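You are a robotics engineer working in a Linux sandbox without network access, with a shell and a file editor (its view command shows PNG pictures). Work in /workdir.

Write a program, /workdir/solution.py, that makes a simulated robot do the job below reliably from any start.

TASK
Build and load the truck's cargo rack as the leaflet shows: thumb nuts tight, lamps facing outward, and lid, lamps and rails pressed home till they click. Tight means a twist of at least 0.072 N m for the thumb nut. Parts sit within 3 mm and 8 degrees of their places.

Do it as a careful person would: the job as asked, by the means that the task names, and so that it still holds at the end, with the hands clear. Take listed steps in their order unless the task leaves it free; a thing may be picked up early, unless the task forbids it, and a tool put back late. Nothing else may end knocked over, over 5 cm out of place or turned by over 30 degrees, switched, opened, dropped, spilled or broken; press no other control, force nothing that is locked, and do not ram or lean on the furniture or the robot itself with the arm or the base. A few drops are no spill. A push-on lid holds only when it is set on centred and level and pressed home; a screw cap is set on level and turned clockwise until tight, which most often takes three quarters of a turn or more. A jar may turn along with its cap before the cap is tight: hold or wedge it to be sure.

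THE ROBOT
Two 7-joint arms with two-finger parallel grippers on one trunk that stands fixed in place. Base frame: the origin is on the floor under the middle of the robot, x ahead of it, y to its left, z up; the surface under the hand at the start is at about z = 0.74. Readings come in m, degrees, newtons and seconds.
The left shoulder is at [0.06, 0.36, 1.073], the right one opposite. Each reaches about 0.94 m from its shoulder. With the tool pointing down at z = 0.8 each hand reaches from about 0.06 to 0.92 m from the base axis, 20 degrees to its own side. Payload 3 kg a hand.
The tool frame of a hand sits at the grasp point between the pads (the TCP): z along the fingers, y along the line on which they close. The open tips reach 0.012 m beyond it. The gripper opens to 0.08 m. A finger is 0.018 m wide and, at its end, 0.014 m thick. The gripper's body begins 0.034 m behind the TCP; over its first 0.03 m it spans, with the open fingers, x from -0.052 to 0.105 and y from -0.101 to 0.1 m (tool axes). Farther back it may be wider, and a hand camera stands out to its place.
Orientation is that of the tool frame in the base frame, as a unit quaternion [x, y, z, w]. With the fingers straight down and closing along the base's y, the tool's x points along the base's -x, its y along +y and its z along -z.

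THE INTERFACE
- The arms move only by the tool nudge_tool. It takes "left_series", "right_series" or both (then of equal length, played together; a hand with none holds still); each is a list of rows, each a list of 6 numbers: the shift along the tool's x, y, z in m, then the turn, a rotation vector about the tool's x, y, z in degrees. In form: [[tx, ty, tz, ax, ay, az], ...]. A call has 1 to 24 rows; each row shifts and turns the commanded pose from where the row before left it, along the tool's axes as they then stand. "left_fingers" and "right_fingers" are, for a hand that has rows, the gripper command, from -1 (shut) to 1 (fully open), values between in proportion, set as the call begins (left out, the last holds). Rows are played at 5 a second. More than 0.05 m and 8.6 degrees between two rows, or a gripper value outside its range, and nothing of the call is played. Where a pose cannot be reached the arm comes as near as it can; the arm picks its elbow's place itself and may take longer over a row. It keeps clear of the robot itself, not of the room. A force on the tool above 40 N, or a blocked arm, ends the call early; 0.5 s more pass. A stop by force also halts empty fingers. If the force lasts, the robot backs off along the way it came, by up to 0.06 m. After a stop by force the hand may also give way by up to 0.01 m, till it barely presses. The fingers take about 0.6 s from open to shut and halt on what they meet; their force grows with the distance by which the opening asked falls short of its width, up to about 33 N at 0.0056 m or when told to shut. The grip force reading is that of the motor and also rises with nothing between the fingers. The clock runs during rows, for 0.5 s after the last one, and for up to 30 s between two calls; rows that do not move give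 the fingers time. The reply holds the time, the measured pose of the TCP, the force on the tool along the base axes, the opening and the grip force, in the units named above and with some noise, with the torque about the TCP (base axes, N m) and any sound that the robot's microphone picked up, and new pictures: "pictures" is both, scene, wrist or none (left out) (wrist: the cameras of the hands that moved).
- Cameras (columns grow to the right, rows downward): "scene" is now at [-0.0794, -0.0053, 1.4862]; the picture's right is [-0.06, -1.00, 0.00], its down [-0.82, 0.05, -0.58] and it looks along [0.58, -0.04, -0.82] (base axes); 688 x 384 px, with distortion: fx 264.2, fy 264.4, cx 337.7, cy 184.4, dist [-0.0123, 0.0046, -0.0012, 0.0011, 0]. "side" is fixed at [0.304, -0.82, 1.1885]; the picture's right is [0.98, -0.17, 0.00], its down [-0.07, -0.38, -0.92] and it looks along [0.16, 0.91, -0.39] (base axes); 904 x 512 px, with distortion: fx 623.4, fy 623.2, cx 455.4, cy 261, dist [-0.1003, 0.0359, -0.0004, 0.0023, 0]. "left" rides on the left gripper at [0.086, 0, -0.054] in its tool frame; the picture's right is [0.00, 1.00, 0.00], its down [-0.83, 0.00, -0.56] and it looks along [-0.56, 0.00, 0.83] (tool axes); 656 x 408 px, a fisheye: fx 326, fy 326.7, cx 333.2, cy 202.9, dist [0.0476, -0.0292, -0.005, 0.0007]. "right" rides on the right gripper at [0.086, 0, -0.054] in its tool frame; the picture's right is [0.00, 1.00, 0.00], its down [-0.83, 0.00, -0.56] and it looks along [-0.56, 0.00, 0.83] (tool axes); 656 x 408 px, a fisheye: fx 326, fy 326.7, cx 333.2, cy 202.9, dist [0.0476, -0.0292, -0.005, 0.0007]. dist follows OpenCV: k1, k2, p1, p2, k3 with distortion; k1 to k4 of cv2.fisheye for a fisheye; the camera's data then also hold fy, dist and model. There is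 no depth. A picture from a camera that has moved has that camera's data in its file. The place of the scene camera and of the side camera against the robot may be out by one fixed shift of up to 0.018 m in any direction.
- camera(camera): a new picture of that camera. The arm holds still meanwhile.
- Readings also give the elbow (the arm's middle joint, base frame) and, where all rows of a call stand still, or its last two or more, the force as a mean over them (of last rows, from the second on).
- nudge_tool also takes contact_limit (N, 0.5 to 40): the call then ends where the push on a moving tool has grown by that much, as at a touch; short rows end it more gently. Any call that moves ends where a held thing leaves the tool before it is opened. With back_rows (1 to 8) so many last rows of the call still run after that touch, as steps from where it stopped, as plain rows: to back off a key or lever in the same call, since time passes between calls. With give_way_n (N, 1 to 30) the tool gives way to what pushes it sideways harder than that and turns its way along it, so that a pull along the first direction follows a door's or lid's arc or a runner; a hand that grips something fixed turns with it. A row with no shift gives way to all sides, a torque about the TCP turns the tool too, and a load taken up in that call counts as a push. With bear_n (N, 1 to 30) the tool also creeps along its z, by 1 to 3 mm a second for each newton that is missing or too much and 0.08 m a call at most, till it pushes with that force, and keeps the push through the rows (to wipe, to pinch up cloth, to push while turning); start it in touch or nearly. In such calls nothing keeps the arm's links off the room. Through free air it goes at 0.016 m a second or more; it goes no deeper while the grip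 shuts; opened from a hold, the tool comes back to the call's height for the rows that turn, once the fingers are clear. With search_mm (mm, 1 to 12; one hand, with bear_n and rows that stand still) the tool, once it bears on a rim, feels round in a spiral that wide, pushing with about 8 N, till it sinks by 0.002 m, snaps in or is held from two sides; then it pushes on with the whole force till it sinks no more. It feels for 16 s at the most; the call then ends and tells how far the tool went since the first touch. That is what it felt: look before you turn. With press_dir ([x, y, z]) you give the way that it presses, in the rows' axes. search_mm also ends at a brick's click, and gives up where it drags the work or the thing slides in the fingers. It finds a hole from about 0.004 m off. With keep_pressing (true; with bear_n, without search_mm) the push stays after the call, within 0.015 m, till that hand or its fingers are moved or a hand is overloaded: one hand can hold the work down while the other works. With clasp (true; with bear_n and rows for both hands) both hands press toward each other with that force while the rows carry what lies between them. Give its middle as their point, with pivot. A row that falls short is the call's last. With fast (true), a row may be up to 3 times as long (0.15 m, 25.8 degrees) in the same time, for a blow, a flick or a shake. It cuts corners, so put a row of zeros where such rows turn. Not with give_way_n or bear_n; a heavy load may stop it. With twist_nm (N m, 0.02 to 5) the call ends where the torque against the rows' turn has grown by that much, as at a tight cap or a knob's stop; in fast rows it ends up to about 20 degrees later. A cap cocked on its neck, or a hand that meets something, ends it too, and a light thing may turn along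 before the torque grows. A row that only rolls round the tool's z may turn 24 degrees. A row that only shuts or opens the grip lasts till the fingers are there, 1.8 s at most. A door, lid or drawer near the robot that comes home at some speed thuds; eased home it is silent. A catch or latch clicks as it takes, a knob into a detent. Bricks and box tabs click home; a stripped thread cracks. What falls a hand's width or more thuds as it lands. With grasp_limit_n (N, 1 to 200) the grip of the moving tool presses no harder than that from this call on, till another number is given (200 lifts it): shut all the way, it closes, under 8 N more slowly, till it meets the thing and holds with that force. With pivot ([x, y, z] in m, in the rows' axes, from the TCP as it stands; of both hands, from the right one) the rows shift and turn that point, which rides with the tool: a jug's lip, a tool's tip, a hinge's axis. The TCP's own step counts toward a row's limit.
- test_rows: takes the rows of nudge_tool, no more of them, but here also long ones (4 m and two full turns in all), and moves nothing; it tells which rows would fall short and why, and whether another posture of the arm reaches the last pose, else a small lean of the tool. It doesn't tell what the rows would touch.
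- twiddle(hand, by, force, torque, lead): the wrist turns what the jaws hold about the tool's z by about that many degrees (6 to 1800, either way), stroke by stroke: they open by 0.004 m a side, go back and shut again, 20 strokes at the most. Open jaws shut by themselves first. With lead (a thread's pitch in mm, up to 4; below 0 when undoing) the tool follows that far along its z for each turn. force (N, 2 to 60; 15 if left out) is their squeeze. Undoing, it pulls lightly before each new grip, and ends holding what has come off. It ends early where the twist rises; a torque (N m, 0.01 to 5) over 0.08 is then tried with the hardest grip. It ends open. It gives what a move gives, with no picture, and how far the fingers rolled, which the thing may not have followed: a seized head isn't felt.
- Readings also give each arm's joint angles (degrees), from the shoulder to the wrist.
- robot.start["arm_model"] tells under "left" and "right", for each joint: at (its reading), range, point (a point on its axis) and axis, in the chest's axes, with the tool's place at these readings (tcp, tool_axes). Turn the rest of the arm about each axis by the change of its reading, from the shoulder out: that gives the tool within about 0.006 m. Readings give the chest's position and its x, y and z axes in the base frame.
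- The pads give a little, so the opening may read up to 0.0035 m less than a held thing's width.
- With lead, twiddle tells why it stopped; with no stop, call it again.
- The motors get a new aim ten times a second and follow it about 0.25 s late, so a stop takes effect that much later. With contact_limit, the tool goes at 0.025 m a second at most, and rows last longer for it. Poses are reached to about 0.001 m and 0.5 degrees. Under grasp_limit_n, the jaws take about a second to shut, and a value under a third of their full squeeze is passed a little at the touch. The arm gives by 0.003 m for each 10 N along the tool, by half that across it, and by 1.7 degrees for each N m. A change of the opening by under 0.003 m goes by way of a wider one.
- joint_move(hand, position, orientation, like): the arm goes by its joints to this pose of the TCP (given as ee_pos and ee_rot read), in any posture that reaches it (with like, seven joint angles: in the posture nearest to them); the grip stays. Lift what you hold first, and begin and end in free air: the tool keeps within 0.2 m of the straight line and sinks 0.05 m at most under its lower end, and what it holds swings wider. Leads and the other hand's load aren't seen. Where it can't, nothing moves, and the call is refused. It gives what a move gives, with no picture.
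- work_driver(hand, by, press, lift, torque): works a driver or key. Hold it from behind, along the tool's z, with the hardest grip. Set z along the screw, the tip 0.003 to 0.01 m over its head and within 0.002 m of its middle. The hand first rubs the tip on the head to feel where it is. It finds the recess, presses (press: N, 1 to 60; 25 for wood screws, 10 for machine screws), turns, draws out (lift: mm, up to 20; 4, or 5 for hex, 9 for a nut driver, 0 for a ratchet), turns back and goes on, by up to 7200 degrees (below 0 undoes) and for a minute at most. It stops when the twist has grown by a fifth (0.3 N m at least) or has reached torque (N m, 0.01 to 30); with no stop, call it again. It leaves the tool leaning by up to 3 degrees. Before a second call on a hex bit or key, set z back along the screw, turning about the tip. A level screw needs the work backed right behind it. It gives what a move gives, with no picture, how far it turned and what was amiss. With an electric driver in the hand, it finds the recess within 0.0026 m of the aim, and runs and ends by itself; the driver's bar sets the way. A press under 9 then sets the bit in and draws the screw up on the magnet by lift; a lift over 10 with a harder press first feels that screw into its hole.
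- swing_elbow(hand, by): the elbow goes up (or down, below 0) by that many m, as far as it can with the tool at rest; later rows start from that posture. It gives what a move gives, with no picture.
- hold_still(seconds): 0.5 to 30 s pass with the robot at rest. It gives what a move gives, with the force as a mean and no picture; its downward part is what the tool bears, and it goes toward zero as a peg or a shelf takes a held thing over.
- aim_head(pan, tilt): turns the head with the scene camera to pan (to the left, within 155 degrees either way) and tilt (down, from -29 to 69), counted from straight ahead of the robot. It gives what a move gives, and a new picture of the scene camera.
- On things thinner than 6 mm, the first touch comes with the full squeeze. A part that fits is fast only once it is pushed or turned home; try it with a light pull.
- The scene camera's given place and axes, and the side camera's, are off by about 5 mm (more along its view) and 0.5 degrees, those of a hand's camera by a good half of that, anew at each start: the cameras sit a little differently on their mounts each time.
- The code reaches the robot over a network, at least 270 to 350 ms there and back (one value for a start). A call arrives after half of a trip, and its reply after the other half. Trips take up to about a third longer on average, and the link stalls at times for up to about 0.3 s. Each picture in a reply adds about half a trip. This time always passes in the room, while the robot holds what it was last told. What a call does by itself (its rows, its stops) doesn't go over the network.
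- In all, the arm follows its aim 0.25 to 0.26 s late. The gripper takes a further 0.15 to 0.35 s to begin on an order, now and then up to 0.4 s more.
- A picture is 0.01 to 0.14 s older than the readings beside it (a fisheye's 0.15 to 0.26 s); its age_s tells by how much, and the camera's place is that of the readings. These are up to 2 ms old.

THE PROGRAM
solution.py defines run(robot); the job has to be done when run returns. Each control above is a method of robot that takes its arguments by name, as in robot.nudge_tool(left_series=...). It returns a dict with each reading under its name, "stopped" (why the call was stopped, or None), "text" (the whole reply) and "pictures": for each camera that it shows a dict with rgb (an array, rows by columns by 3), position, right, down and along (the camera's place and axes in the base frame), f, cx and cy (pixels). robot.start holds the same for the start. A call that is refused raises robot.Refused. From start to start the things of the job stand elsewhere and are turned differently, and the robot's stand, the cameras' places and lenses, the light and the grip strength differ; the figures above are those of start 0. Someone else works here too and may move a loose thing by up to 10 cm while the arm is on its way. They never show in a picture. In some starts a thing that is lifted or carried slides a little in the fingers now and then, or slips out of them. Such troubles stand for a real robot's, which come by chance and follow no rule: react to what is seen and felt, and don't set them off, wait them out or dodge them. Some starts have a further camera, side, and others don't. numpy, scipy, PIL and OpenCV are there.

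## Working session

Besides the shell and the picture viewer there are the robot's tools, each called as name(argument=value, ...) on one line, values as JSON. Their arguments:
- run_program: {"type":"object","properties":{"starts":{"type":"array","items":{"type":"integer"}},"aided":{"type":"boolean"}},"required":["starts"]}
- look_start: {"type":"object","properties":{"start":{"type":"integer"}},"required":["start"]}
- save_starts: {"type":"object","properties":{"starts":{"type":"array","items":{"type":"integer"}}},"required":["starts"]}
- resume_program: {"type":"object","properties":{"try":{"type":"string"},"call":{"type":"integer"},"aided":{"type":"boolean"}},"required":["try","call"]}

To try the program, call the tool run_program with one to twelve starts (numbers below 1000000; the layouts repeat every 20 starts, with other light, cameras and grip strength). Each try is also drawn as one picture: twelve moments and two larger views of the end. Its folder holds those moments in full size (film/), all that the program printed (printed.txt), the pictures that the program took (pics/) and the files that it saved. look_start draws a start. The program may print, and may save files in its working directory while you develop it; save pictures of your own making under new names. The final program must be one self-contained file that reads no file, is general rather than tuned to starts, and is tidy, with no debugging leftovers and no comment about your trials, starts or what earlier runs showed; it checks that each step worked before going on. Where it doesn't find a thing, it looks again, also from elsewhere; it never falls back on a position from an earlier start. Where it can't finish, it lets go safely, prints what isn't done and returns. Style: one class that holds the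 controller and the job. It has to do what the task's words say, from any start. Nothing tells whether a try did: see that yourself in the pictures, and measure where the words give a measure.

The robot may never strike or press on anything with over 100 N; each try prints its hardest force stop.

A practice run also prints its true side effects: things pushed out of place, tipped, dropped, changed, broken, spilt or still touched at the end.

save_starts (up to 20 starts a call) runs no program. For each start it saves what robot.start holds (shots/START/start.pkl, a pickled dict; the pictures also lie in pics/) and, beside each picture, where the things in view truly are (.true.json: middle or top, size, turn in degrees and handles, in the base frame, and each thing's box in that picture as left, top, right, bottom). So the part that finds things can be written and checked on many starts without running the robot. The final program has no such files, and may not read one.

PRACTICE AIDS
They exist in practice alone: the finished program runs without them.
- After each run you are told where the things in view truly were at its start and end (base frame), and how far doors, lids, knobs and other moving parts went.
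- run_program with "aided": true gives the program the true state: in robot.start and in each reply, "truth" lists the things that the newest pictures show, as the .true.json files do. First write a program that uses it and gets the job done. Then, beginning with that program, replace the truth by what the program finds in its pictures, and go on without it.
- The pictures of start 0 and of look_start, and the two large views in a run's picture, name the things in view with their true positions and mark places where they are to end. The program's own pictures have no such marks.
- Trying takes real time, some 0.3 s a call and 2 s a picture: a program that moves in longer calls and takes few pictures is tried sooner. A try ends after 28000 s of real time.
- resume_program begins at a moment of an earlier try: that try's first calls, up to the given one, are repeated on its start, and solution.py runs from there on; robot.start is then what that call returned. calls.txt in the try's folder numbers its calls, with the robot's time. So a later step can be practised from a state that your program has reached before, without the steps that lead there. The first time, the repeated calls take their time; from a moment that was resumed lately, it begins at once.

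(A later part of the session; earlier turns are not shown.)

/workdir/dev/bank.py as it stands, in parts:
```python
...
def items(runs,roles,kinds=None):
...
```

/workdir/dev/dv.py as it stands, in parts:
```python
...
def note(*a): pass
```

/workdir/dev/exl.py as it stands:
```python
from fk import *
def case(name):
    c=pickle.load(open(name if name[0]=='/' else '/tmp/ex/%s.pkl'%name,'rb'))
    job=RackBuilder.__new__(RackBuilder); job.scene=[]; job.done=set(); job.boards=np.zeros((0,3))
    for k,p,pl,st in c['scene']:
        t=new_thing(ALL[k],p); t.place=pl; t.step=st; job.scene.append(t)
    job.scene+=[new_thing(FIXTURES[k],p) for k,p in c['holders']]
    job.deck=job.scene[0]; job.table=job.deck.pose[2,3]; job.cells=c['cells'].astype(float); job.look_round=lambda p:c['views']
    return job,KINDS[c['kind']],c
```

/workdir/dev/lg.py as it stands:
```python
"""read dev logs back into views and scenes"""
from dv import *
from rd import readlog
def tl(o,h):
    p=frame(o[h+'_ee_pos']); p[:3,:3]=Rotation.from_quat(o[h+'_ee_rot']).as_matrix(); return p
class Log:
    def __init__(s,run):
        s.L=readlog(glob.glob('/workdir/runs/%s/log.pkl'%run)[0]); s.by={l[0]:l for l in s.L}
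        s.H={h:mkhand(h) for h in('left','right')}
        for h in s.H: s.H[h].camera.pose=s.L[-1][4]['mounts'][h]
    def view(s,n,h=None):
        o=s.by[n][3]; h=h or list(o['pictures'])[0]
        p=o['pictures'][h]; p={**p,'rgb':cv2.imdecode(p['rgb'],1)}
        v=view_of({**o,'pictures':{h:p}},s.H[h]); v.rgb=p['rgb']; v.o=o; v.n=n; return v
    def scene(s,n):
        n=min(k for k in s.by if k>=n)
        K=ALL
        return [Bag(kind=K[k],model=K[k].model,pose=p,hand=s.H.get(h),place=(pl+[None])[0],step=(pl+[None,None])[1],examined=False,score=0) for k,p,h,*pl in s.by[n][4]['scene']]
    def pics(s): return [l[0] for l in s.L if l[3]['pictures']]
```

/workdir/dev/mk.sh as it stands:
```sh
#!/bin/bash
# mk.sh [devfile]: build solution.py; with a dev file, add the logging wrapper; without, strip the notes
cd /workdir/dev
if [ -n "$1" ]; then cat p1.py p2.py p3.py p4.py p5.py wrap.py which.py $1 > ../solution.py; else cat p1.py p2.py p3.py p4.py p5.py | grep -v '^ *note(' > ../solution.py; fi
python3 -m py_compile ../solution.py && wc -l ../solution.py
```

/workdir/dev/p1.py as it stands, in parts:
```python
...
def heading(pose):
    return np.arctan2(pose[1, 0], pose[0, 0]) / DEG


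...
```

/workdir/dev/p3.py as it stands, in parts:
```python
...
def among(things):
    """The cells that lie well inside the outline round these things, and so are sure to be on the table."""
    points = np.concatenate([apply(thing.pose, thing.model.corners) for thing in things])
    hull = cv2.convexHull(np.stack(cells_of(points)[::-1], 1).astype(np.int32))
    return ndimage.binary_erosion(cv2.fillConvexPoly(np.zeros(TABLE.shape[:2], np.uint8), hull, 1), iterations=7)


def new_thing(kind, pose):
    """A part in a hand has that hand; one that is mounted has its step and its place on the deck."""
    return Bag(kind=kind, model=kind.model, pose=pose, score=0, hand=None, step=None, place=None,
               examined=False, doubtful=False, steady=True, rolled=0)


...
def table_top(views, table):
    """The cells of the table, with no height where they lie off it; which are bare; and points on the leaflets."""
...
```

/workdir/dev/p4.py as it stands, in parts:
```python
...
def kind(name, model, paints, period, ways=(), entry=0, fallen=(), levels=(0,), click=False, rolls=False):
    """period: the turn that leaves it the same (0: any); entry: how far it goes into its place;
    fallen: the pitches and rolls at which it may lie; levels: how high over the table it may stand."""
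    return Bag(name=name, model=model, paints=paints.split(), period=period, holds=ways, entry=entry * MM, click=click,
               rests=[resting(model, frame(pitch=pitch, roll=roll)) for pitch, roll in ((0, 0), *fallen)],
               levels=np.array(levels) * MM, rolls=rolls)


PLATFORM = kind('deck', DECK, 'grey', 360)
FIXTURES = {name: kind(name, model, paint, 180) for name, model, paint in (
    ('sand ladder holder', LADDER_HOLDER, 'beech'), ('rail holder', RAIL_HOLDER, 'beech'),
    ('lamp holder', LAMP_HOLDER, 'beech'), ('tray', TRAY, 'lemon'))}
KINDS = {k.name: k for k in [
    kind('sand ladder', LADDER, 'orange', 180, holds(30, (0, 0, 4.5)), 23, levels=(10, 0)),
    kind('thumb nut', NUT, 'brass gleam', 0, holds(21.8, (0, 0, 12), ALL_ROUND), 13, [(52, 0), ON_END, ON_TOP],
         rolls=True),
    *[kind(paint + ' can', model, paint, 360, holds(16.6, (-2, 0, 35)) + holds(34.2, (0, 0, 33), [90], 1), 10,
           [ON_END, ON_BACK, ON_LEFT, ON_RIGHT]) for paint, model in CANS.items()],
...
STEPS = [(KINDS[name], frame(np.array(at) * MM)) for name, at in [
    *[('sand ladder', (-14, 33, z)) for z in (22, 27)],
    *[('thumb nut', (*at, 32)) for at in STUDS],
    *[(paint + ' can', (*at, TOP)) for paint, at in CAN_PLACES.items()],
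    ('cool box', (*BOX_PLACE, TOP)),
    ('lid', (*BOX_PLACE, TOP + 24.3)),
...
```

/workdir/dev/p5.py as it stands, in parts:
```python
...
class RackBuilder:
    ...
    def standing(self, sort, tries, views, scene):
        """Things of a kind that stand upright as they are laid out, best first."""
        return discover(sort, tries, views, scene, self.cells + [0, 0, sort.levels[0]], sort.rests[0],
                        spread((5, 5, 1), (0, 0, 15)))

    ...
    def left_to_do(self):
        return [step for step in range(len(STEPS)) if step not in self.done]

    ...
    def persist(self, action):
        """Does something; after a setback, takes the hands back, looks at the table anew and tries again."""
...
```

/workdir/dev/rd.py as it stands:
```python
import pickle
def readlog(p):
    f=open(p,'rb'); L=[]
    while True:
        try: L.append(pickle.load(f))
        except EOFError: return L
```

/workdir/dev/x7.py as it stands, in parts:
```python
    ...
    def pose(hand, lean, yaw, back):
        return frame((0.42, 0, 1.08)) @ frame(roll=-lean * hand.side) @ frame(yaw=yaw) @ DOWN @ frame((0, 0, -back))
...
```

```bash
cd /workdir/dev; cat x7.py; cat x5.py | head -30; for r in 020_start61 020_start67 020_start69 020_start72; do echo == $r; grep -n -B1 'DROP\|GIVEUP' ../runs/$r/trace.txt | grep -v '^--' | cut -c1-110; done
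```

```text
def DEV(job, robot):
    """two hands meeting in the air"""
    L, R = job.hands
    def pose(hand, lean, yaw, back):
        return frame((0.42, 0, 1.08)) @ frame(roll=-lean * hand.side) @ frame(yaw=yaw) @ DOWN @ frame((0, 0, -back))
    def go(a, b, n=22):
        ser = []
        for hand, g in ((L, a), (R, b)):
            ch = untwist(inv(hand.aim) @ g)
            ps = [frame(hand.aim[:3, 3] + (g - hand.aim)[:3, 3] * s) @ frame(-hand.aim[:3, 3]) @ hand.aim @ twist(np.r_[0, 0, 0, ch[3:] * s]) for s in (1 - np.cos(np.linspace(0, np.pi, n + 1))) / 2]
            ser.append((hand, rows_of(ps) + STILL * 2))
        return ser
    def show(tag, a, b):
        o = job.reading
        print(tag, o['stopped'], [np.round(untwist(inv(g) @ job.tool(h)) / spread(1, 1), 1).tolist() for h, g in ((L, a), (R, b))], o['left_joint angles'], o['right_joint angles'], o['left_elbow'], o['right_elbow'], o['left_ft_force'], o['right_ft_force'])
    for lean, ya, yb, backs in ((0, -90, 90, None), (45, -90, 90, (0.02, 0.02)), (45, -90, 0, (0.018, 0.018)), (90, -90, 0, (0.003, 0.003)), (90, -45, 45, (0.003, 0.003))):
        far = [pose(h, lean, y, 0.1) if lean else frame((0, 0.2 * h.side, 0)) @ pose(h, 0, y, 0) for h, y in ((L, ya), (R, yb))]
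        job.play(go(*far), fast=True, left_fingers=-0.4, right_fingers=-0.2); show('far', *far)
        if backs:
            near = [pose(h, lean, y, b) for h, y, b in zip((L, R), (ya, yb), backs)]
            ser = go(*near, 12)
            print(job.order('test_rows', **{h.name + '_series': r for h, r in ser})['text'][:300])
            job.play(ser, pictures='both'); show('near', *near)
            job.play(go(*far, 8))
BEAR = {}
def swivel(job, hand):
    T = job.tool(hand); W = T[:3,3]-0.21*T[:3,2]; E = np.array(job.reading[hand.name+'_elbow'])
    a = unit(W-hand.shoulder); n = unit(np.cross([0,0,1],a)); e = E-hand.shoulder
    return np.arctan2(e@n,e@np.cross(a,n))/DEG
def DEV(job, robot):
    L, R = job.hands
    def show(tag, h): print(tag, 't%.1f' % job.reading['time'], 'sw %.0f' % swivel(job, h), np.round(job.reading[h.name+'_joint angles']).astype(int).tolist(), np.round(untwist(inv(h.aim) @ job.tool(h)) / spread(1, 1), 1).tolist())
    def call(name, **kw):
        try:
            o = getattr(job.robot, name)(**kw); job.reading.update(o)
            known = set(robot.start)
            print(name, [l[:300] for l in o['text'].split('\n') if l.split(':')[0] not in known], [k for k in o if k not in known])
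        except robot.Refused as e: print(name, 'REFUSED', e)
    job.move(R, frame((0.46, -0.45, 1.3)) @ DOWN); show('park', R)
    p = np.array([0.5, 0.05, 0.95]); e = easy_yaw(L, p)
    job.move(L, frame(p, e) @ DOWN); show('mid', L)
    for amp in (96, 114, 132):
        job.nudge(L, roll(-amp, 23))
        for k in range(4):
            job.nudge(L, roll(2 * amp, 20)); 
            if k == 3: show('cw %d' % amp, L)
            job.nudge(L, roll(-2 * amp, 23))
        show('ccw', L)
        call('swing_elbow', hand='left', by=0.3); show('swung', L)
        job.nudge(L, roll(amp, 23)); show('mid', L)
    for q in ((0.33, 0.36, 0.87), (0.36, -0.36, 0.87), (0.3, -0.25, 0.87), (0.85, -0.4, 0.87)):
        call('test_rows', left_series=rows_of([L.aim, frame(q, easy_yaw(L, q)) @ DOWN]))
    q = (0.36, -0.36, 0.9); job.move(L, frame(q, easy_yaw(L, q)) @ DOWN); show('far', L)
    job.move(L, frame((0.46, 0.45, 1.3)) @ DOWN); show('park', L)
== 020_start61
144-67 t247/639 nudge left=9 -> [576.0,149.5,866.0] F[-0.2,0.5,-0.5] M[0.04,0.01,-0.01] w20.9 q3,7=[27,-78]
145:      ## DROP thumb nut 0.2654 [0.576 0.15 0.865]
303-147 t481/978 nudge left=12 -> [407.9,-7.2,864.6] F[-0.3,-0.3,0.3] M[-0.01,0.02,0.03] w33.1 q3,7=[20,-37]
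304:      ## DROP cool box 0.8356 [0.407 -0.01 0.865]
457-234 t811/1485 nudge right=4 -> [398.9,-230.4,844.7] F[0.2,0.1,-0.1] M[0.01,0.05,-0.01] w24.7 q3,7=[-12,-46
458:      ## DROP gas bottle -0.2126 [0.399 -0.228 0.845]
704-      ## SETBACK the hand met something short of the lamp
705:      ## GIVEUP lamp
790-429 t1680/2621 nudge right=20 fast=True -> [432.4,-110.7,863.2] F[0.2,-0.1,0.7] M[-0.03,-0.02,-0.03] w12.2
791:      ## DROP lamp 0.8332 [0.432 -0.111 0.865]
== 020_start67
59-26 t100/396 nudge left=10 -> [539.4,194.9,866.1] F[-0.4,1.3,0.1] M[-0.04,-0.02,0.01] w28.7 q3,7=[23,-69]
60:      ## DROP sand ladder 0.4126 [0.539 0.196 0.865]
219-109 t339/693 nudge left=13 fast=True -> [577.7,197.2,864.0] F[0.5,-0.1,-0.3] M[0.01,-0.01,-0.02] w34.6 q3,
220:      ## DROP green can 0.7664 [0.576 0.199 0.865]
630-333 t1098/1690 nudge right=8 -> [667.7,-54.6,864.5] F[0.2,-0.4,-0.3] M[0.01,-0.03,0.0] w43.0 q3,7=[4,-55]
631:      ## DROP tool chest 0.6084 [0.669 -0.05 0.865]
907-505 t1707/2429 nudge right=4 -> [743.3,-157.5,853.4] F[-1.1,0.7,0.0] M[0.04,0.0,0.02] w12.3 q3,7=[-15,-19]
908:      ## DROP lamp -0.1072 [0.743 -0.158 0.855]
1032-579 t1954/2712 nudge left=4 -> [756.4,47.6,865.4] F[-0.8,0.6,-1.1] M[-0.01,0.0,0.02] w6.4 q3,7=[-4,-59]
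1033:      ## DROP rail -0.009784 [0.756 0.05 0.864]
1167-      ## SETBACK the hand met something short of the rail
1168:      ## GIVEUP rail
== 020_start69
82-38 t138/514 nudge left=12 -> [537.9,44.5,864.3] F[0.0,0.3,-0.1] M[-0.02,0.0,0.0] w20.7 q3,7=[12,-42]
83:      ## DROP thumb nut 0.6803 [0.538 0.05 0.865]
223-      ## SETBACK the hand fell short of its goal
224:      ## GIVEUP thumb nut
280-      ## SETBACK the hand fell short of its goal
281:      ## GIVEUP thumb nut
376-181 t580/1195 nudge right=6 -> [417.4,-229.2,863.3] F[0.1,0.5,0.5] M[-0.02,0.01,-0.01] w34.5 q3,7=[-14,-1]
377:      ## DROP red can 0.06923 [0.418 -0.229 0.865]
581-301 t1058/1832 nudge right=8 -> [404.8,-195.3,864.4] F[0.3,-0.4,0.0] M[-0.01,-0.01,0.02] w13.0 q3,7=[34,6]
582:      ## DROP extinguisher 0.5136 [0.405 -0.195 0.865]
983-      ## SETBACK no gas bottle is in sight
984:      ## GIVEUP gas bottle
1048-584 t2518/3647 nudge right=15 fast=True -> [510.2,-245.4,864.3] F[0.9,-1.6,0.4] M[0.0,0.0,0.03] w12.3 q3,
1049:      ## DROP lamp 0.7182 [0.51 -0.245 0.865]
1215-      ## SETBACK the hand met something short of the lamp
1216:      ## GIVEUP lamp
== 020_start72
82-38 t133/512 nudge left=7 -> [610.1,171.4,866.3] F[-0.4,1.2,-1.5] M[0.02,0.03,0.01] w20.7 q3,7=[15,-55]
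83:      ## DROP thumb nut 0.1191 [0.61 0.172 0.865]
317-      ## SETBACK the hand met something short of the thumb nut
318:      ## GIVEUP thumb nut
496-222 t866/1560 nudge left=9 -> [636.2,141.0,863.8] F[-0.2,0.6,-0.9] M[-0.01,0.0,0.02] w34.3 q3,7=[10,12]
497:      ## DROP red can 0.5326 [0.636 0.14 0.865]
648-306 t1124/1890 nudge right=4 -> [459.4,-194.4,863.7] F[0.4,0.3,-0.8] M[-0.01,0.0,0.01] w12.6 q3,7=[18,-6]
649:      ## DROP extinguisher -0.03493 [0.458 -0.195 0.862]
780-380 t1333/2134 nudge right=4 -> [539.1,-206.1,837.9] F[-0.5,0.4,-0.6] M[0.01,0.04,-0.03] w12.2 q3,7=[21,-6
781:      ## DROP lamp -0.2925 [0.539 -0.206 0.837]
```

```bash
cd /workdir/dev; s(){ echo "== $1"; awk -v a=$2 -v b=$3 '/^[0-9]/{n=$1} n>=a&&n<=b' ../runs/$1/trace.txt | grep '##' | grep -v 'known\|deck\|held\|check' | cut -c1-170; }; s 020_start72 38 70;  s 020_start69 38 70; s 020_start67 190 225; s 021_start82 228 250; s 020_start61 275 300; for r in 020_start67:195:203 021_start82:229:236 020_start61:280:288; do IFS=: read a b c <<<$r; awk -v a=$b -v b=$c '/^[0-9]/{n=$1} n>=a&&n<=b' ../runs/$a/trace.txt | grep -v known| cut -c1-130; done; head -5 ../runs/020_start61/calls.txt | cut -c1-200
```

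```text
== 020_start72
      ## DROP thumb nut 0.1191 [0.61 0.172 0.865]
      ## SETBACK dropped on purpose
      ## examine thumb nut [0.619 0.369 0.751] [0.441 618 370 752 -1 0.00 0.00] [0.342 617 370 752 -0.892 -0.01 0.451] [0.313 617 369 751 0.02 -0.102 -0.995]
      ## PART thumb nut right 36.24 [0.625 0.375 0.751] [90 15 0]
      ## way relay steady to [0.701 -0.144 0.74] 0 w 21.97 [-3.71 0.01 0.474]
      ## look 0.4728 [0.311 -0.167 0.0993 0.104 0.237 -0.08]
      ## SETBACK the hand met something short of the thumb nut
      ## elbow 0.1019
      ## elbow 0.04097 [0.298 -0.01 0.301 0.08 -0.245 -0.162]
== 020_start69
      ## DROP thumb nut 0.6803 [0.538 0.05 0.865]
      ## SETBACK dropped on purpose
      ## examine thumb nut [0.505 0.01 0.769] [0.444 507 9.23 769 0.589 -0.175 -0.789] [0.367 504 8.77 765 -0.594 -0.06 0.802] [0.348 505 8 762 -0.168 0.253 0.953]
      ## PART thumb nut left 79.83 [0.511 0.01 0.776] [142 0 52.1]
      ## way alone unsteady to [0.561 0.198 0.751] 90 w 21.82 [-12.8 -0.06 7.83]
      ## look 0.4704 [0.43 0.174 0.05 0.475 -0.433 -0.02]
      ## grip -1.117 [-0.201 -0.777 -0.04 -0.03 0.0978 -0.01]
      ## examine thumb nut [0.569 0.198 0.751] [0.643 569 201 751 -1 -0.00 -0.00] [0.452 571 202 750 -0.722 -0.05 0.69] [0.43 570 201 752 0.129 0.04 -0.991]
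== 020_start67
      ## grip -0.1 [-0.789 -0.503 0.863 0.202 -0.107 0.294]
      ## elbow 0.1146
      ## elbow 0.02236 [-0.362 0.343 -0.402 -0.06 -0.15 0.106]
      ## examine red can [0.758 0.354 0.763] [0.619 757 355 764 0.01 -0.00 1] [0.323 754 358 759 0.991 0.00 -0.135] [0.311 753 360 760 -1 -0.01 0.01]
      ## PART green can left 125 [0.804 0.239 0.748] [90 0 0.00]
      ## way alone steady to [0.633 0.315 0.748] 90 w 34.2 [-0.00 4.5 23]
      ## look 0.5421 [-0.891 0.575 0.122 -0.363 0.753 -0.272]
      ## SETBACK the hand met something short of the green can
      ## examine green can [0.823 0.253 0.75] [0.536 823 253 749 -0.03 1 -0.01] [0.462 823 253 750 0.04 -0.999 -0.00] [0.306 817 255 755 0.984 -0.176 0.02]
      ## PART green can left 123.9 [0.805 0.239 0.748] [90 0 0.00]
      ## way alone steady to [0.665 0.268 0.748] 90 w 34.2 [-0.00 4.5 23]
      ## look 0.5466 [0.715 0.227 0.306 0.489 0.231 -0.02]
      ## SETBACK the hand met something short of the green can
== 021_start82
      ## look 0.5842 [0.129 -0.403 0.00 -0.00 -0.00 -0.02]
      ## grip -0.5 [-0.683 0.29 2.1 -0.03 -0.323 0.03]
      ## examine tool chest [0.6 -0.02 0.769] [0.535 600 -15 768 -0.32 0.09 -0.943] [0.442 601 -11.7 769 -0.964 -0.07 -0.256] [0.397 600 -13.3 772 -0.273 -0.09 0.958]
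      ## PART tool chest left 68.68 [0.6 -0.01 0.78] [161 45 26.4]
      ## way alone unsteady to [0.479 -0.152 0.751] 90 w 43.6 [-7.28 1.55 -1.82]
      ## look 0.6405 [-0.08 -0.18 0.203 0.213 2.09 0.04]
== 020_start61
      ## PART gas bottle left 0.1939 [0.493 0.233 0.74] [0.00 0.00 0.06]
      ## way alone steady to [0.419 -0.03 0.754] 0.06079 w 25.2 [-0.00 0.00 30]
      ## look 0.4695 [0.189 -0.238 -0.00 -0.00 0.00 -0.00]
      ## grip -0.3 [0.421 -0.258 0.05 -0.255 0.02 0.123]
      ## at [-0.408 0.396 0.358 0.06 -0.267 0.103] 0
      ## at [-0.408 0.396 0.358 0.06 -0.267 0.103] 0
      ## at [-0.32 -0.307 0.162 0.143 -0.02 0.265] 0
      ## PART lamp left 85.39 [0.403 -0.145 0.743] [72 45 27]
      ## way alone steady to [0.491 0.234 0.74] 0 w 13.8 [-0.1 5.27 24.7]
      ## look 0.5826 [0.02 -1.07 0.104 0.08 -1.46 0.842]
      ## SETBACK the hand met something short of the lamp
195 t669/1138 nudge left=4 -> [758.2,354.7,863.5] F[0.5,0.3,0.1] M[0.01,0.04,-0.01] w26.5 q3,7=[31,-30]
196 t672/1142 nudge left=11 fast=True picture=wrist fingers=1.0 -> [758.3,353.8,865.5] F[-0.23,-0.16,-0.22] M[0.02,0.01,-0.04] w80
      ## elbow 0.1146
197 t674/1143 swing hand=left by=0.3 -> [758.3,353.3,865.9] F[-0.8,0.1,1.1] M[-0.01,-0.02,-0.02] w80.0 q3,7=[9,-129] | left hand o
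      ## elbow 0.02236 [-0.362 0.343 -0.402 -0.06 -0.15 0.106]
198 t677/1147 nudge left=11 fast=True picture=wrist fingers=1.0 -> [756.7,354.2,864.3] F[-0.06,0.08,-0.06] M[-0.02,0.0,0.01] w80.0
199 t680/1151 nudge left=11 fast=True picture=wrist fingers=1.0 -> [757.2,353.8,865.1] F[-0.15,0.26,0.07] M[0.01,-0.02,-0.03] w80.
      ## examine red can [0.758 0.354 0.763] [0.619 757 355 764 0.01 -0.00 1] [0.323 754 358 759 0.991 0.00 -0.135] [0.311 753 360
200 t0/1165 test_ left=8 | every row is in reach
201 t0/1166 test_ left=14 | every row is in reach
      ## PART green can left 125 [0.804 0.239 0.748] [90 0 0.00]
      ## way alone steady to [0.633 0.315 0.748] 90 w 34.2 [-0.00 4.5 23]
202 t693/1170 nudge left=17 picture=wrist fingers=0.11 -> [822.1,253.5,864.3] F[0.28,-0.03,0.03] M[0.01,0.03,0.02] w44.0 q3,7=[-19
      ## look 0.5421 [-0.891 0.575 0.122 -0.363 0.753 -0.272]
203 t695/1173 nudge left=5 picture=wrist -> [822.7,252.2,814.8] F[-0.78,0.35,1.55] M[-0.11,-0.18,-0.02] w44.0 q3,7=[-18,38]
      ## check 0.6013 [0.819 -1.39 0.983 -0.179 -0.204 0.288] green can
229 t670/1065 nudge right=5 picture=wrist -> [787.0,-257.0,816.7] F[-0.19,-0.16,-0.55] M[0.02,-0.05,-0.04] w32.5 q3,7=[1,-71]
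      ## check 0.4098 [-0.103 -0.157 0.418 -0.02 -0.09 -0.06] tool chest
230 t676/1068 nudge right=21 contact=3 -> [786.9,-257.1,766.4] F[-0.3,-0.3,-0.2] M[0.02,-0.01,-0.02] w32.5 q3,7=[1,-71]
231 t677/1069 nudge right=2 fingers=-1.0 -> [786.8,-257.1,766.4] F[-0.13,-0.12,0.04] M[0.01,-0.01,0.03] w21.3 q3,7=[1,-71]
      ## grip -0.5 [-0.683 0.29 2.1 -0.03 -0.323 0.03]
232 t682/1075 nudge right=20 fast=True picture=wrist -> [627.3,-36.0,803.7] F[-0.8,0.6,0.8] M[-0.03,0.0,0.01] w0.2 q3,7=[-9,22] | 
      ## SETBACK stopped in row 19 (right hand): the held thing left the tool; the commanded pose is now the measured one
233 t684/1076 nudge right=2 fingers=-0.84 -> [627.3,-36.0,803.8] F[-0.01,0.03,-0.09] M[0.02,0.01,0.01] w6.1 q3,7=[-9,22]
234 t690/1079 nudge right=22 fast=True -> [459.6,-450.7,1300.5] F[0.0,0.9,-0.3] M[0.01,0.01,-0.01] w6.1 q3,7=[-26,-1]
235 t694/1084 nudge left=17 right=17 fast=True picture=wrist fingers=1 fingers=1 -> [520.2,329.2,1041.0] F[-0.34,0.28,-0.17] M[-0.
236 t697/1089 nudge left=10 right=10 fast=True picture=wrist fingers=1 fingers=1 -> [680.7,329.0,1040.6] F[0.39,-0.09,0.06] M[0.03
280 t1022/1773 nudge left=2 fingers=-1.0 -> [492.8,232.8,770.2] F[0.15,-0.01,-0.14] M[0.01,0.01,0.02] w24.9 q3,7=[1,-44]
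      ## grip -0.3 [0.421 -0.258 0.05 -0.255 0.02 0.123]
281 t1026/1779 nudge left=18 fast=True picture=wrist -> [418.3,-35.7,806.2] F[-0.03,-0.17,-0.21] M[0.01,0.01,0.01] w24.9 q3,7=[14,
      ## deck 0.4682 [-0.282 -0.08 0.03 -0.00 0.00 0.09]
      ## held 0.3309 [-0.967 0.07 0.05 -0.302 -0.859 0.00] 0.2664 [1.18 0.213 -0.785]
282 t1029/1782 nudge left=2 -> [418.4,-33.9,797.4] F[0.7,0.2,-0.2] M[0.0,-0.02,0.03] w24.9 q3,7=[13,-33]
283 t1032/1787 nudge left=13 bear_n=6 give_wa=1 press_d=[-0.02,0.0,1.0] -> [419.0,-34.5,784.1] F[0.23,-0.24,3.51] M[-0.04,-0.02,0.
      ## at [-0.408 0.396 0.358 0.06 -0.267 0.103] 0
      ## at [-0.408 0.396 0.358 0.06 -0.267 0.103] 0
284 t1034/1791 nudge left=6 bear_n=1.5 give_wa=1 press_d=[-0.01,0.01,1.0] -> [418.3,-34.4,784.3] F[0.18,-1.67,2.23] M[-0.1,0.0,0.0
      ## at [-0.32 -0.307 0.162 0.143 -0.02 0.265] 0
285 t1036/1793 nudge left=2 fingers=-0.26 -> [418.3,-34.3,783.2] F[0.26,-0.59,0.91] M[0.02,0.01,0.01] w30.0 q3,7=[13,-33]
286 t1038/1796 nudge left=6 picture=wrist -> [416.8,-33.2,866.1] F[0.06,-0.12,0.24] M[0.02,0.02,0.0] w30.0 q3,7=[17,-37]
      ## deck 0.5393 [-0.621 -0.273 -0.07 -0.00 0.01 -0.07]
      ## check 0.3463 [-0.07 -0.425 -0.217 -0.302 0.426 0.06] gas bottle
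287 t0/1802 test_ left=4 | every row is in reach
288 t0/1803 test_ left=10 | every row is in reach
      ## PART lamp left 85.39 [0.403 -0.145 0.743] [72 45 27]
      ## way alone steady to [0.491 0.234 0.74] 0 w 13.8 [-0.1 5.27 24.7]
1 3.4 s nudge_tool
2 6.6 s nudge_tool
3 10.6 s nudge_tool
4 14.2 s nudge_tool
5 17.4 s nudge_tool
```

```bash
cd /workdir/dev; for r in 020_start72 020_start69 020_start67 020_start61 021_start82; do wc -l ../runs/$r/calls.txt; done; sed -n '196,204p' ../runs/020_start67/calls.txt;  sed -n '284,290p' ../runs/020_start61/calls.txt; for r in 020_start67:579:583 020_start69:584:588; do IFS=: read a b c <<<$r; awk -v a=$b -v b=$c '/^[0-9]/{n=$1} n>=a&&n<=b' ../runs/$a/trace.txt | grep -v known| cut -c1-130;  sed -n "$b,${c}p" ../runs/$a/calls.txt; done
```

```text
466 ../runs/020_start72/calls.txt
741 ../runs/020_start69/calls.txt
672 ../runs/020_start67/calls.txt
514 ../runs/020_start61/calls.txt
415 ../runs/021_start82/calls.txt
196 671.8 s nudge_tool
197 674.0 s swing_elbow
198 677.1 s nudge_tool
199 680.4 s nudge_tool
200 688.0 s test_rows
201 688.5 s test_rows
202 693.0 s nudge_tool
203 695.1 s nudge_tool
204 696.7 s nudge_tool
284 1034.1 s nudge_tool
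285 1035.7 s nudge_tool
286 1037.8 s nudge_tool
287 1042.2 s test_rows
288 1042.5 s test_rows
289 1045.8 s nudge_tool
290 1047.9 s nudge_tool
579 t1954/2712 nudge left=4 -> [756.4,47.6,865.4] F[-0.8,0.6,-1.1] M[-0.01,0.0,0.02] w6.4 q3,7=[-4,-59]
      ## DROP rail -0.009784 [0.756 0.05 0.864]
580 t1956/2714 nudge left=4 fast=True fingers=-0.79 -> [756.4,47.7,865.1] F[-1.0,0.0,-0.2] M[0.01,0.0,0.05] w8.3 q3,7=[-4,-59]
581 t1957/2714 nudge left=2 fingers=-1.0 -> [756.4,47.7,865.1] F[0.22,-0.16,0.13] M[0.01,0.0,0.03] w0.1 q3,7=[-4,-59]
      ## SETBACK dropped on purpose
582 t1959/2715 nudge left=2 fingers=-0.85 -> [756.4,47.7,865.1] F[-0.12,0.23,-0.12] M[-0.01,-0.01,0.03] w6.2 q3,7=[-4,-59]
583 t1964/2718 nudge left=19 fast=True -> [459.7,450.3,1300.3] F[0.2,0.0,-0.8] M[-0.03,0.01,-0.03] w6.2 q3,7=[-20,-4]
579 1954.1 s nudge_tool
580 1955.7 s nudge_tool
581 1957.4 s nudge_tool
582 1959.0 s nudge_tool
583 1963.8 s nudge_tool
584 t2518/3647 nudge right=15 fast=True -> [510.2,-245.4,864.3] F[0.9,-1.6,0.4] M[0.0,0.0,0.03] w12.3 q3,7=[139,-130]
      ## DROP lamp 0.7182 [0.51 -0.245 0.865]
585 t2519/3649 nudge right=4 fast=True fingers=-0.64 -> [472.2,-200.0,864.5] F[0.4,-0.1,0.0] M[0.02,0.01,0.0] w13.9 q3,7=[142,-166
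586 t2521/3650 nudge right=2 fingers=-1.0 -> [472.5,-200.0,864.6] F[-0.13,0.05,0.07] M[-0.04,0.06,0.02] w0.0 q3,7=[142,-166]
      ## SETBACK dropped on purpose
587 t2523/3651 nudge right=2 fingers=-0.85 -> [472.5,-200.0,864.6] F[-0.18,0.04,-0.08] M[-0.03,0.02,0.04] w6.0 q3,7=[142,-166]
588 t2527/3653 nudge right=16 fast=True -> [458.8,-451.2,1299.4] F[-0.1,-0.2,0.5] M[-0.01,0.0,0.0] w6.0 q3,7=[140,10]
584 2517.5 s nudge_tool
585 2519.2 s nudge_tool
586 2520.9 s nudge_tool
587 2522.6 s nudge_tool
588 2527.0 s nudge_tool
```

```bash
cd /workdir/dev; cat > mkres.py <<'E'
"""mkres.py RUN:CALL[:STEPS] ...  -> xr.py, a dev file that restores the job's state at those moments"""
from lg import *
S={}
def ls(p): return None if p is None else np.round(p,7).tolist()
for a in sys.argv[1:]:
    run,n,*more=a.split(':'); n=int(n); L=Log(run); st=L.by[n+1][4]; t=float(open('/workdir/runs/%s/calls.txt'%run).read().split('\n')[n-1].split()[1])
    S[t]=dict(name=a,steps=int((more+[1])[0]),mounts={h:ls(p) for h,p in st['mounts'].items()},table=float(st['table']),
              scene=[(k,ls(p),ls(pl),s) for k,p,h,pl,s in st['scene'] if not h],first=[(k,ls(p)) for k,p,*_ in L.by[8][4]['scene']])
open('xr.py','w').write('STATES = %r\n'%S+'''
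def DEV(job, robot):
    st = STATES[min(STATES, key=lambda t: abs(t - robot.start['time']))]; note('RESUME', st['name'], robot.start['time'])
    ALL = {**KINDS, **FIXTURES, 'deck': PLATFORM}
    for h in job.hands: h.camera.pose = np.array(st['mounts'][h.name])
    job.table = st['table']
    for k, p, pl, s in st['scene']:
        t = new_thing(ALL[k], np.array(p)); t.place = pl and np.array(pl); t.step = s; job.scene.append(t)
    job.deck = job.scene[0]; job.done = {t.step for t in job.scene if t.step is not None}
    job.clicks = sum(t.kind.click for t in job.scene if t.step is not None)
    job.lost_at = min((h.aim[:3, 3] for h in job.hands), key=lambda p: p[2])
    job.screw = lambda nut: None
    job.persist(job.withdraw)
    views = job.survey()
    if all(t.kind.name != 'tray' for t in job.scene):
        job.scene += [t for t in job.standing(FIXTURES['tray'], 2, views, job.scene)[:1] if t.score > 0.3]
    job.cells, job.bare, job.boards = table_top(views, job.table)
    job.area = among([new_thing(ALL[k], np.array(p)) for k, p in st['first']])
    survey = job.survey; job.survey = lambda: views
    job.persist(job.take_stock_again); job.survey = survey
    for _ in range(st['steps']):
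        print('step', job.left_to_do()[0], job.persist(job.advance))
    job.persist(job.withdraw)
''')
print({t:s['name'] for t,s in S.items()})
E
export OMP_NUM_THREADS=1 OPENBLAS_NUM_THREADS=1; python3 mkres.py 020_start72:40 020_start69:40 020_start67:199 021_start82:232 020_start61:286 020_start67:581 020_start69:586 && ./mk.sh xr.py; ps aux | grep exall | wc -l
```

```text
{135.9: '020_start72:40', 141.7: '020_start69:40', 680.4: '020_start67:199', 682.2: '021_start82:232', 1037.8: '020_start61:286', 1957.4: '020_start67:581', 2520.9: '020_start69:586'}
1908 ../solution.py
1
```

resume_program(try="020_start72", call=40, aided=true)

```text
start 72: the program ran to its end; ended at 677 s after 122 calls; force stops 0; side effects: none; picture: runs/022_start72/film.png
truly, at the start (base frame, m): cargo rack deck middle [0.583, 0.026, 0.762], turned -93.0 degrees; sand ladder middle [0.469, 0.225, 0.752], turned -92.0 degrees; sand ladder middle [0.531, 0.223, 0.752], turned -92.0 degrees; red jerry can middle [0.735, 0.159, 0.764], turned -118.0 degrees; green jerry can middle [0.508, 0.313, 0.764], turned 156.0 degrees; blue jerry can middle [0.671, 0.254, 0.764], turned 24.0 degrees; model cool box middle [0.454, 0.089, 0.755], turned -117.0 degrees; model gas bottle middle [0.795, -0.22, 0.763], turned 99.0 degrees; model fire extinguisher middle [0.458, -0.195, 0.763], turned -177.0 degrees; model tool chest middle [0.439, -0.147, 0.751], turned 121.0 degrees; thumb nut middle [0.47, -0.031, 0.748], turned 94.0 degrees; thumb nut middle [0.61, 0.185, 0.748], turned 168.0 degrees; cool box lid middle [0.444, -0.266, 0.747], turned -172.0 degrees; model spot lamp middle [0.717, -0.2, 0.757], turned -35.0 degrees; model spot lamp middle [0.522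, -0.166, 0.757], turned -10.0 degrees; model spot lamp middle [0.539, -0.207, 0.757], turned 179.0 degrees
truly, at the end (base frame, m): cargo rack deck middle [0.583, 0.026, 0.762], turned -92.0 degrees; sand ladder middle [0.616, 0.038, 0.764], turned -92.0 degrees; sand ladder middle [0.616, 0.038, 0.769], turned -92.0 degrees; red jerry can middle [0.735, 0.159, 0.764], turned -118.0 degrees; green jerry can middle [0.508, 0.313, 0.764], turned 156.0 degrees; blue jerry can middle [0.671, 0.254, 0.764], turned 24.0 degrees; model cool box middle [0.454, 0.089, 0.755], turned -117.0 degrees; model gas bottle middle [0.795, -0.22, 0.763], turned 99.0 degrees; model fire extinguisher middle [0.458, -0.195, 0.763], turned -177.0 degrees; model tool chest middle [0.439, -0.147, 0.751], turned 121.0 degrees; thumb nut middle [0.47, -0.031, 0.748], turned 94.0 degrees; thumb nut middle [0.619, 0.37, 0.751], turned -55.0 degrees; cool box lid middle [0.444, -0.266, 0.747], turned -172.0 degrees; model spot lamp middle [0.717, -0.2, 0.757], turned -35.0 degrees; model spot lamp middle [0.522, -0.166, 0.757], turned -10.0 degrees; model spot lamp middle [0.539, -0.207, 0.757], turned 179.0 degrees
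Setback: the hand met something short of the thumb nut.
Setback: the hand met something short of the thumb nut.
Setback: the hand met something short of the thumb nut.
Setback: the hand met something short of the thumb nut.
Setback: the hand met something short of the thumb nut.
Setback: the hand met something short of the thumb nut.
step 2 False
```

```bash
cd /workdir/dev; grep -v 'known' ../runs/022_start72/trace.txt | grep '##\|contact' | cut -c1-200 | head -60; ls ../runs/022_start72/ ../runs/022_start72/pics | head -30
```

```text
      ## RESUME 020_start72:40 135.9
      ## deck 0.717 [0.126 0.272 0.103 0.01 -0.00 0.04]
      ## examine thumb nut [0.618 0.368 0.753] [0.464 619 370 751 -0.998 -0.01 -0.06] [0.401 619 370 754 0.07 -0.636 -0.768] [0.362 617 368 751 0.106 0.1 -0.989]
      ## PART thumb nut right 47.24 [0.625 0.375 0.751] [90 15 0]
      ## way relay steady to [0.701 -0.141 0.74] 0 w 21.97 [-7.02 0.01 -0.411]
      ## look 0.5796 [0.112 -0.47 0.48 0.251 0.09 -0.01]
      ## check 0.5273 [0.198 0.241 0.54 0.09 0.09 -0.568] thumb nut
21 t239/189 nudge left=23 contact=3 -> [625.8,376.1,776.5] F[-0.6,-0.2,-0.3] M[-0.01,0.03,-0.02] w32.2 q3,7=[31,-136] | stopped in row 17 (left hand): CONTACT
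      ## SETBACK the hand met something short of the thumb nut
      ## deck 0.7119 [0.09 0.09 -0.01 0.01 -0.00 0.01]
      ## elbow 0.1199
      ## elbow 0.157
      ## examine thumb nut [0.618 0.368 0.753] [0.508 619 370 751 -1 -0.00 -0.02] [0.379 617 369 752 -0.176 -0.09 -0.98] [0.373 616 370 750 -0.697 0.07 0.713]
      ## elbow 0.1438
      ## PART thumb nut left 73.51 [0.625 0.375 0.751] [90 15 53]
      ## way alone steady to [0.432 -0.08 0.749] 52 w 21.97 [-7.02 0.01 -0.411]
      ## look 0.3663 [-0.156 -0.762 0.292 -0.09 -0.203 0.01]
      ## check 0.4041 [0.02 0.406 -0.696 -0.06 0.03 -0.509] thumb nut
41 t325/283 nudge left=23 contact=3 -> [624.5,376.3,776.4] F[-0.3,-0.4,0.8] M[0.01,-0.05,0.0] w31.7 q3,7=[134,0] | stopped in row 18 (left hand): CONTACT
      ## SETBACK the hand met something short of the thumb nut
      ## deck 0.7101 [-0.06 0.111 0.07 0.01 -0.00 -0.01]
      ## elbow 0.1228
      ## elbow 0.1417
      ## examine thumb nut [0.619 0.369 0.751] [0.479 618 371 752 -1 0.02 0.01] [0.477 618 371 752 -1 0.00 0.01] [0.379 617 370 750 -0.795 -0.136 0.591]
      ## elbow 0.123
      ## PART thumb nut left 76.11 [0.625 0.375 0.751] [90 30 30]
      ## way alone steady to [0.613 0.216 0.751] 90 w 16.05 [-4.69 11.8 8.03]
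      ## look 0.4786 [-0.336 0.59 0.158 0.119 0.07 -0.04]
      ## check 0.4734 [-0.282 -0.04 -0.308 -0.07 -0.02 -0.134] thumb nut
61 t418/389 nudge left=24 contact=3 -> [624.5,360.1,776.8] F[0.0,-0.5,0.9] M[0.01,0.02,0.01] w25.9 q3,7=[138,-55] | stopped in row 18 (left hand): CONTACT
      ## SETBACK the hand met something short of the thumb nut
      ## deck 0.7029 [0.02 -0.125 -0.05 0.01 -0.00 -0.01]
      ## elbow 0.1499
      ## examine thumb nut [0.618 0.368 0.753] [0.51 619 371 752 0.434 0.901 -0.03] [0.387 617 368 752 0.13 -0.07 -0.989] [0.368 616 370 751 -0.746 0.05 0.664]
      ## elbow 0.1381
      ## PART thumb nut left 93.96 [0.625 0.375 0.751] [90 30 30]
      ## way alone steady to [0.605 0.208 0.751] 90 w 21.97 [-5.02 0.01 0.101]
      ## look 0.4704 [-0.08 -0.112 -0.101 0.07 0.345 0.01]
      ## check 0.4407 [-0.186 0.182 -0.311 0.08 0.01 0.298] thumb nut
80 t508/489 nudge left=24 contact=3 -> [624.9,375.6,777.1] F[-0.6,0.4,-0.1] M[0.01,0.03,0.0] w32.0 q3,7=[130,0] | stopped in row 18 (left hand): CONTACT
      ## SETBACK the hand met something short of the thumb nut
      ## deck 0.7135 [0.09 0.01 0.105 0.01 -0.00 0.02]
      ## elbow 0.1278
      ## elbow 0.1028
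      ## elbow 0.1188
      ## examine thumb nut [0.618 0.369 0.753] [0.512 618 370 751 -1 -0.00 -0.01] [0.401 616 369 753 -0.129 0.123 -0.984] [0.387 616 371 752 -0.712 0.109 0.693]
      ## elbow 0.1321
      ## PART thumb nut left 100.7 [0.625 0.375 0.751] [90 45 45]
      ## way alone steady to [0.452 0.01 0.751] 90 w 16.05 [-4.64 12.2 8.02]
      ## look 0.4758 [-0.177 -0.00 0.14 0.177 0.04 0.01]
      ## check 0.5103 [0.181 0.109 -0.107 0.09 -0.02 -0.03] thumb nut
101 t589/580 nudge left=24 contact=3 -> [625.4,360.9,776.8] F[0.4,0.7,0.1] M[0.01,0.01,-0.02] w26.0 q3,7=[138,-49] | stopped in row 18 (left hand): CONTACT
      ## SETBACK the hand met something short of the thumb nut
      ## deck 0.722 [-0.155 0.05 0.04 0.01 -0.00 -0.02]
      ## elbow 0.1271
      ## examine thumb nut [0.618 0.369 0.752] [0.545 618 370 752 -1 -0.00 -0.00] [0.388 617 371 754 -0.118 -0.262 -0.958] [0.358 616 372 753 -0.692 0.08 0.717]
      ## elbow 0.112
      ## PART thumb nut left 104.6 [0.625 0.375 0.751] [90 15 15]
      ## way alone steady to [0.597 0.219 0.751] 90 w 21.97 [-7.02 0.01 -0.411]
      ## look 0.5488 [0.389 -0.05 0.112 -0.291 0.299 -0.03]
../runs/022_start72/:
calls.txt
film
film.png
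log.pkl
pics
printed.txt
solution.py
trace.txt

../runs/022_start72/pics:
064_left.json
064_left.png
064_right.json
064_right.png
065_left.json
065_left.png
065_right.json
065_right.png
067_left.json
067_left.png
067_right.json
067_right.png
068_left.json
068_left.png
068_right.json
068_right.png
069_left.json
069_left.png
069_right.json
```

```bash
cd /workdir/dev; export OMP_NUM_THREADS=1; cat c4.py | head -40; python3 - <<'E'
from lg import *
L=Log('022_start72')
for t in L.scene(21): print(t.kind.name,np.round(t.pose[:3,3],3),round(heading(t.pose)))
print(L.pics()[:20])
import cv2
ims=[L.view(n).rgb for n in (13,14,19,20) if n in L.pics()]
cv2.imwrite('/tmp/a.png',np.vstack([np.hstack(ims[:2]),np.hstack(ims[2:4])])[...,::-1])
E
```

```text
from exl import *
def render(v,t,scene,half=0.034,size=230):
    C=eye_pose(v); o=apply(seen_pose(v,t),t.model.middle); a=unit(o); r=unit(np.cross(a,C[2,:3])); d=np.cross(a,r)
    s=(np.arange(size)-size/2+.5)*2*half/size; rays=unit(o+s[None,:,None]*r+s[:,None,None]*d)
    real=sample(v.image,pixels(v,rays)); col=trace(v,[t,*scene],rays.reshape(-1,3))[0].reshape(real.shape)
    return [np.clip(x*[150,130,105],0,255).astype(np.uint8) for x in (real,col)]
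if __name__=='__main__':
  ims=[]
  for n,ri in [('020_start78_204',0),('020_start67_347',1),('020_start78_233',2),('021_start82_300',2)]:
    job,sort,c=case(n); V=c['views']
    p=discover(sort,3,V,job.scene,job.ground(),sort.rests[ri],spread(5,(8,8,12)))[0]
    sh=fit([(v,p) for v in V],[(p,spread(1,1))],job.scene,(2,)); print(n,p.score,sh,p.pose[2])
    for v in V: ims+=render(v,p,job.scene)
  save('/tmp/a.png',sheet(ims,6))
deck [0.58 0.03 0.74] -92
sand ladder [0.62 0.04 0.77] 88
sand ladder [0.62 0.04 0.76] 88
thumb nut [ 0.47 -0.03  0.74] 10
blue can [0.67 0.25 0.74] 24
green can [0.51 0.31 0.74] 156
red can [0.73 0.16 0.74] -118
cool box [0.45 0.09 0.74] 63
lid [ 0.44 -0.27  0.74] 8
gas bottle [ 0.8  -0.22  0.74] 109
extinguisher [ 0.46 -0.2   0.74] -178
rail [0.78 0.03 0.74] 92
rail [0.74 0.02 0.74] 92
lamp [ 0.72 -0.2   0.74] -36
lamp [ 0.52 -0.17  0.74] -10
lamp [ 0.59 -0.23  0.75] 2
lamp [ 0.54 -0.21  0.74] 178
tool chest [ 0.44 -0.15  0.74] 122
sand ladder holder [0.5  0.22 0.74] 88
rail holder [0.76 0.02 0.74] 92
lamp holder [ 0.61 -0.22  0.74] 8
tray [0.63 0.46 0.74] 90
thumb nut [0.62 0.38 0.75] 42
[5, 6, 7, 8, 9, 10, 12, 13, 14, 19, 20, 24, 25, 26, 27, 28, 29, 32, 33, 35]
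```

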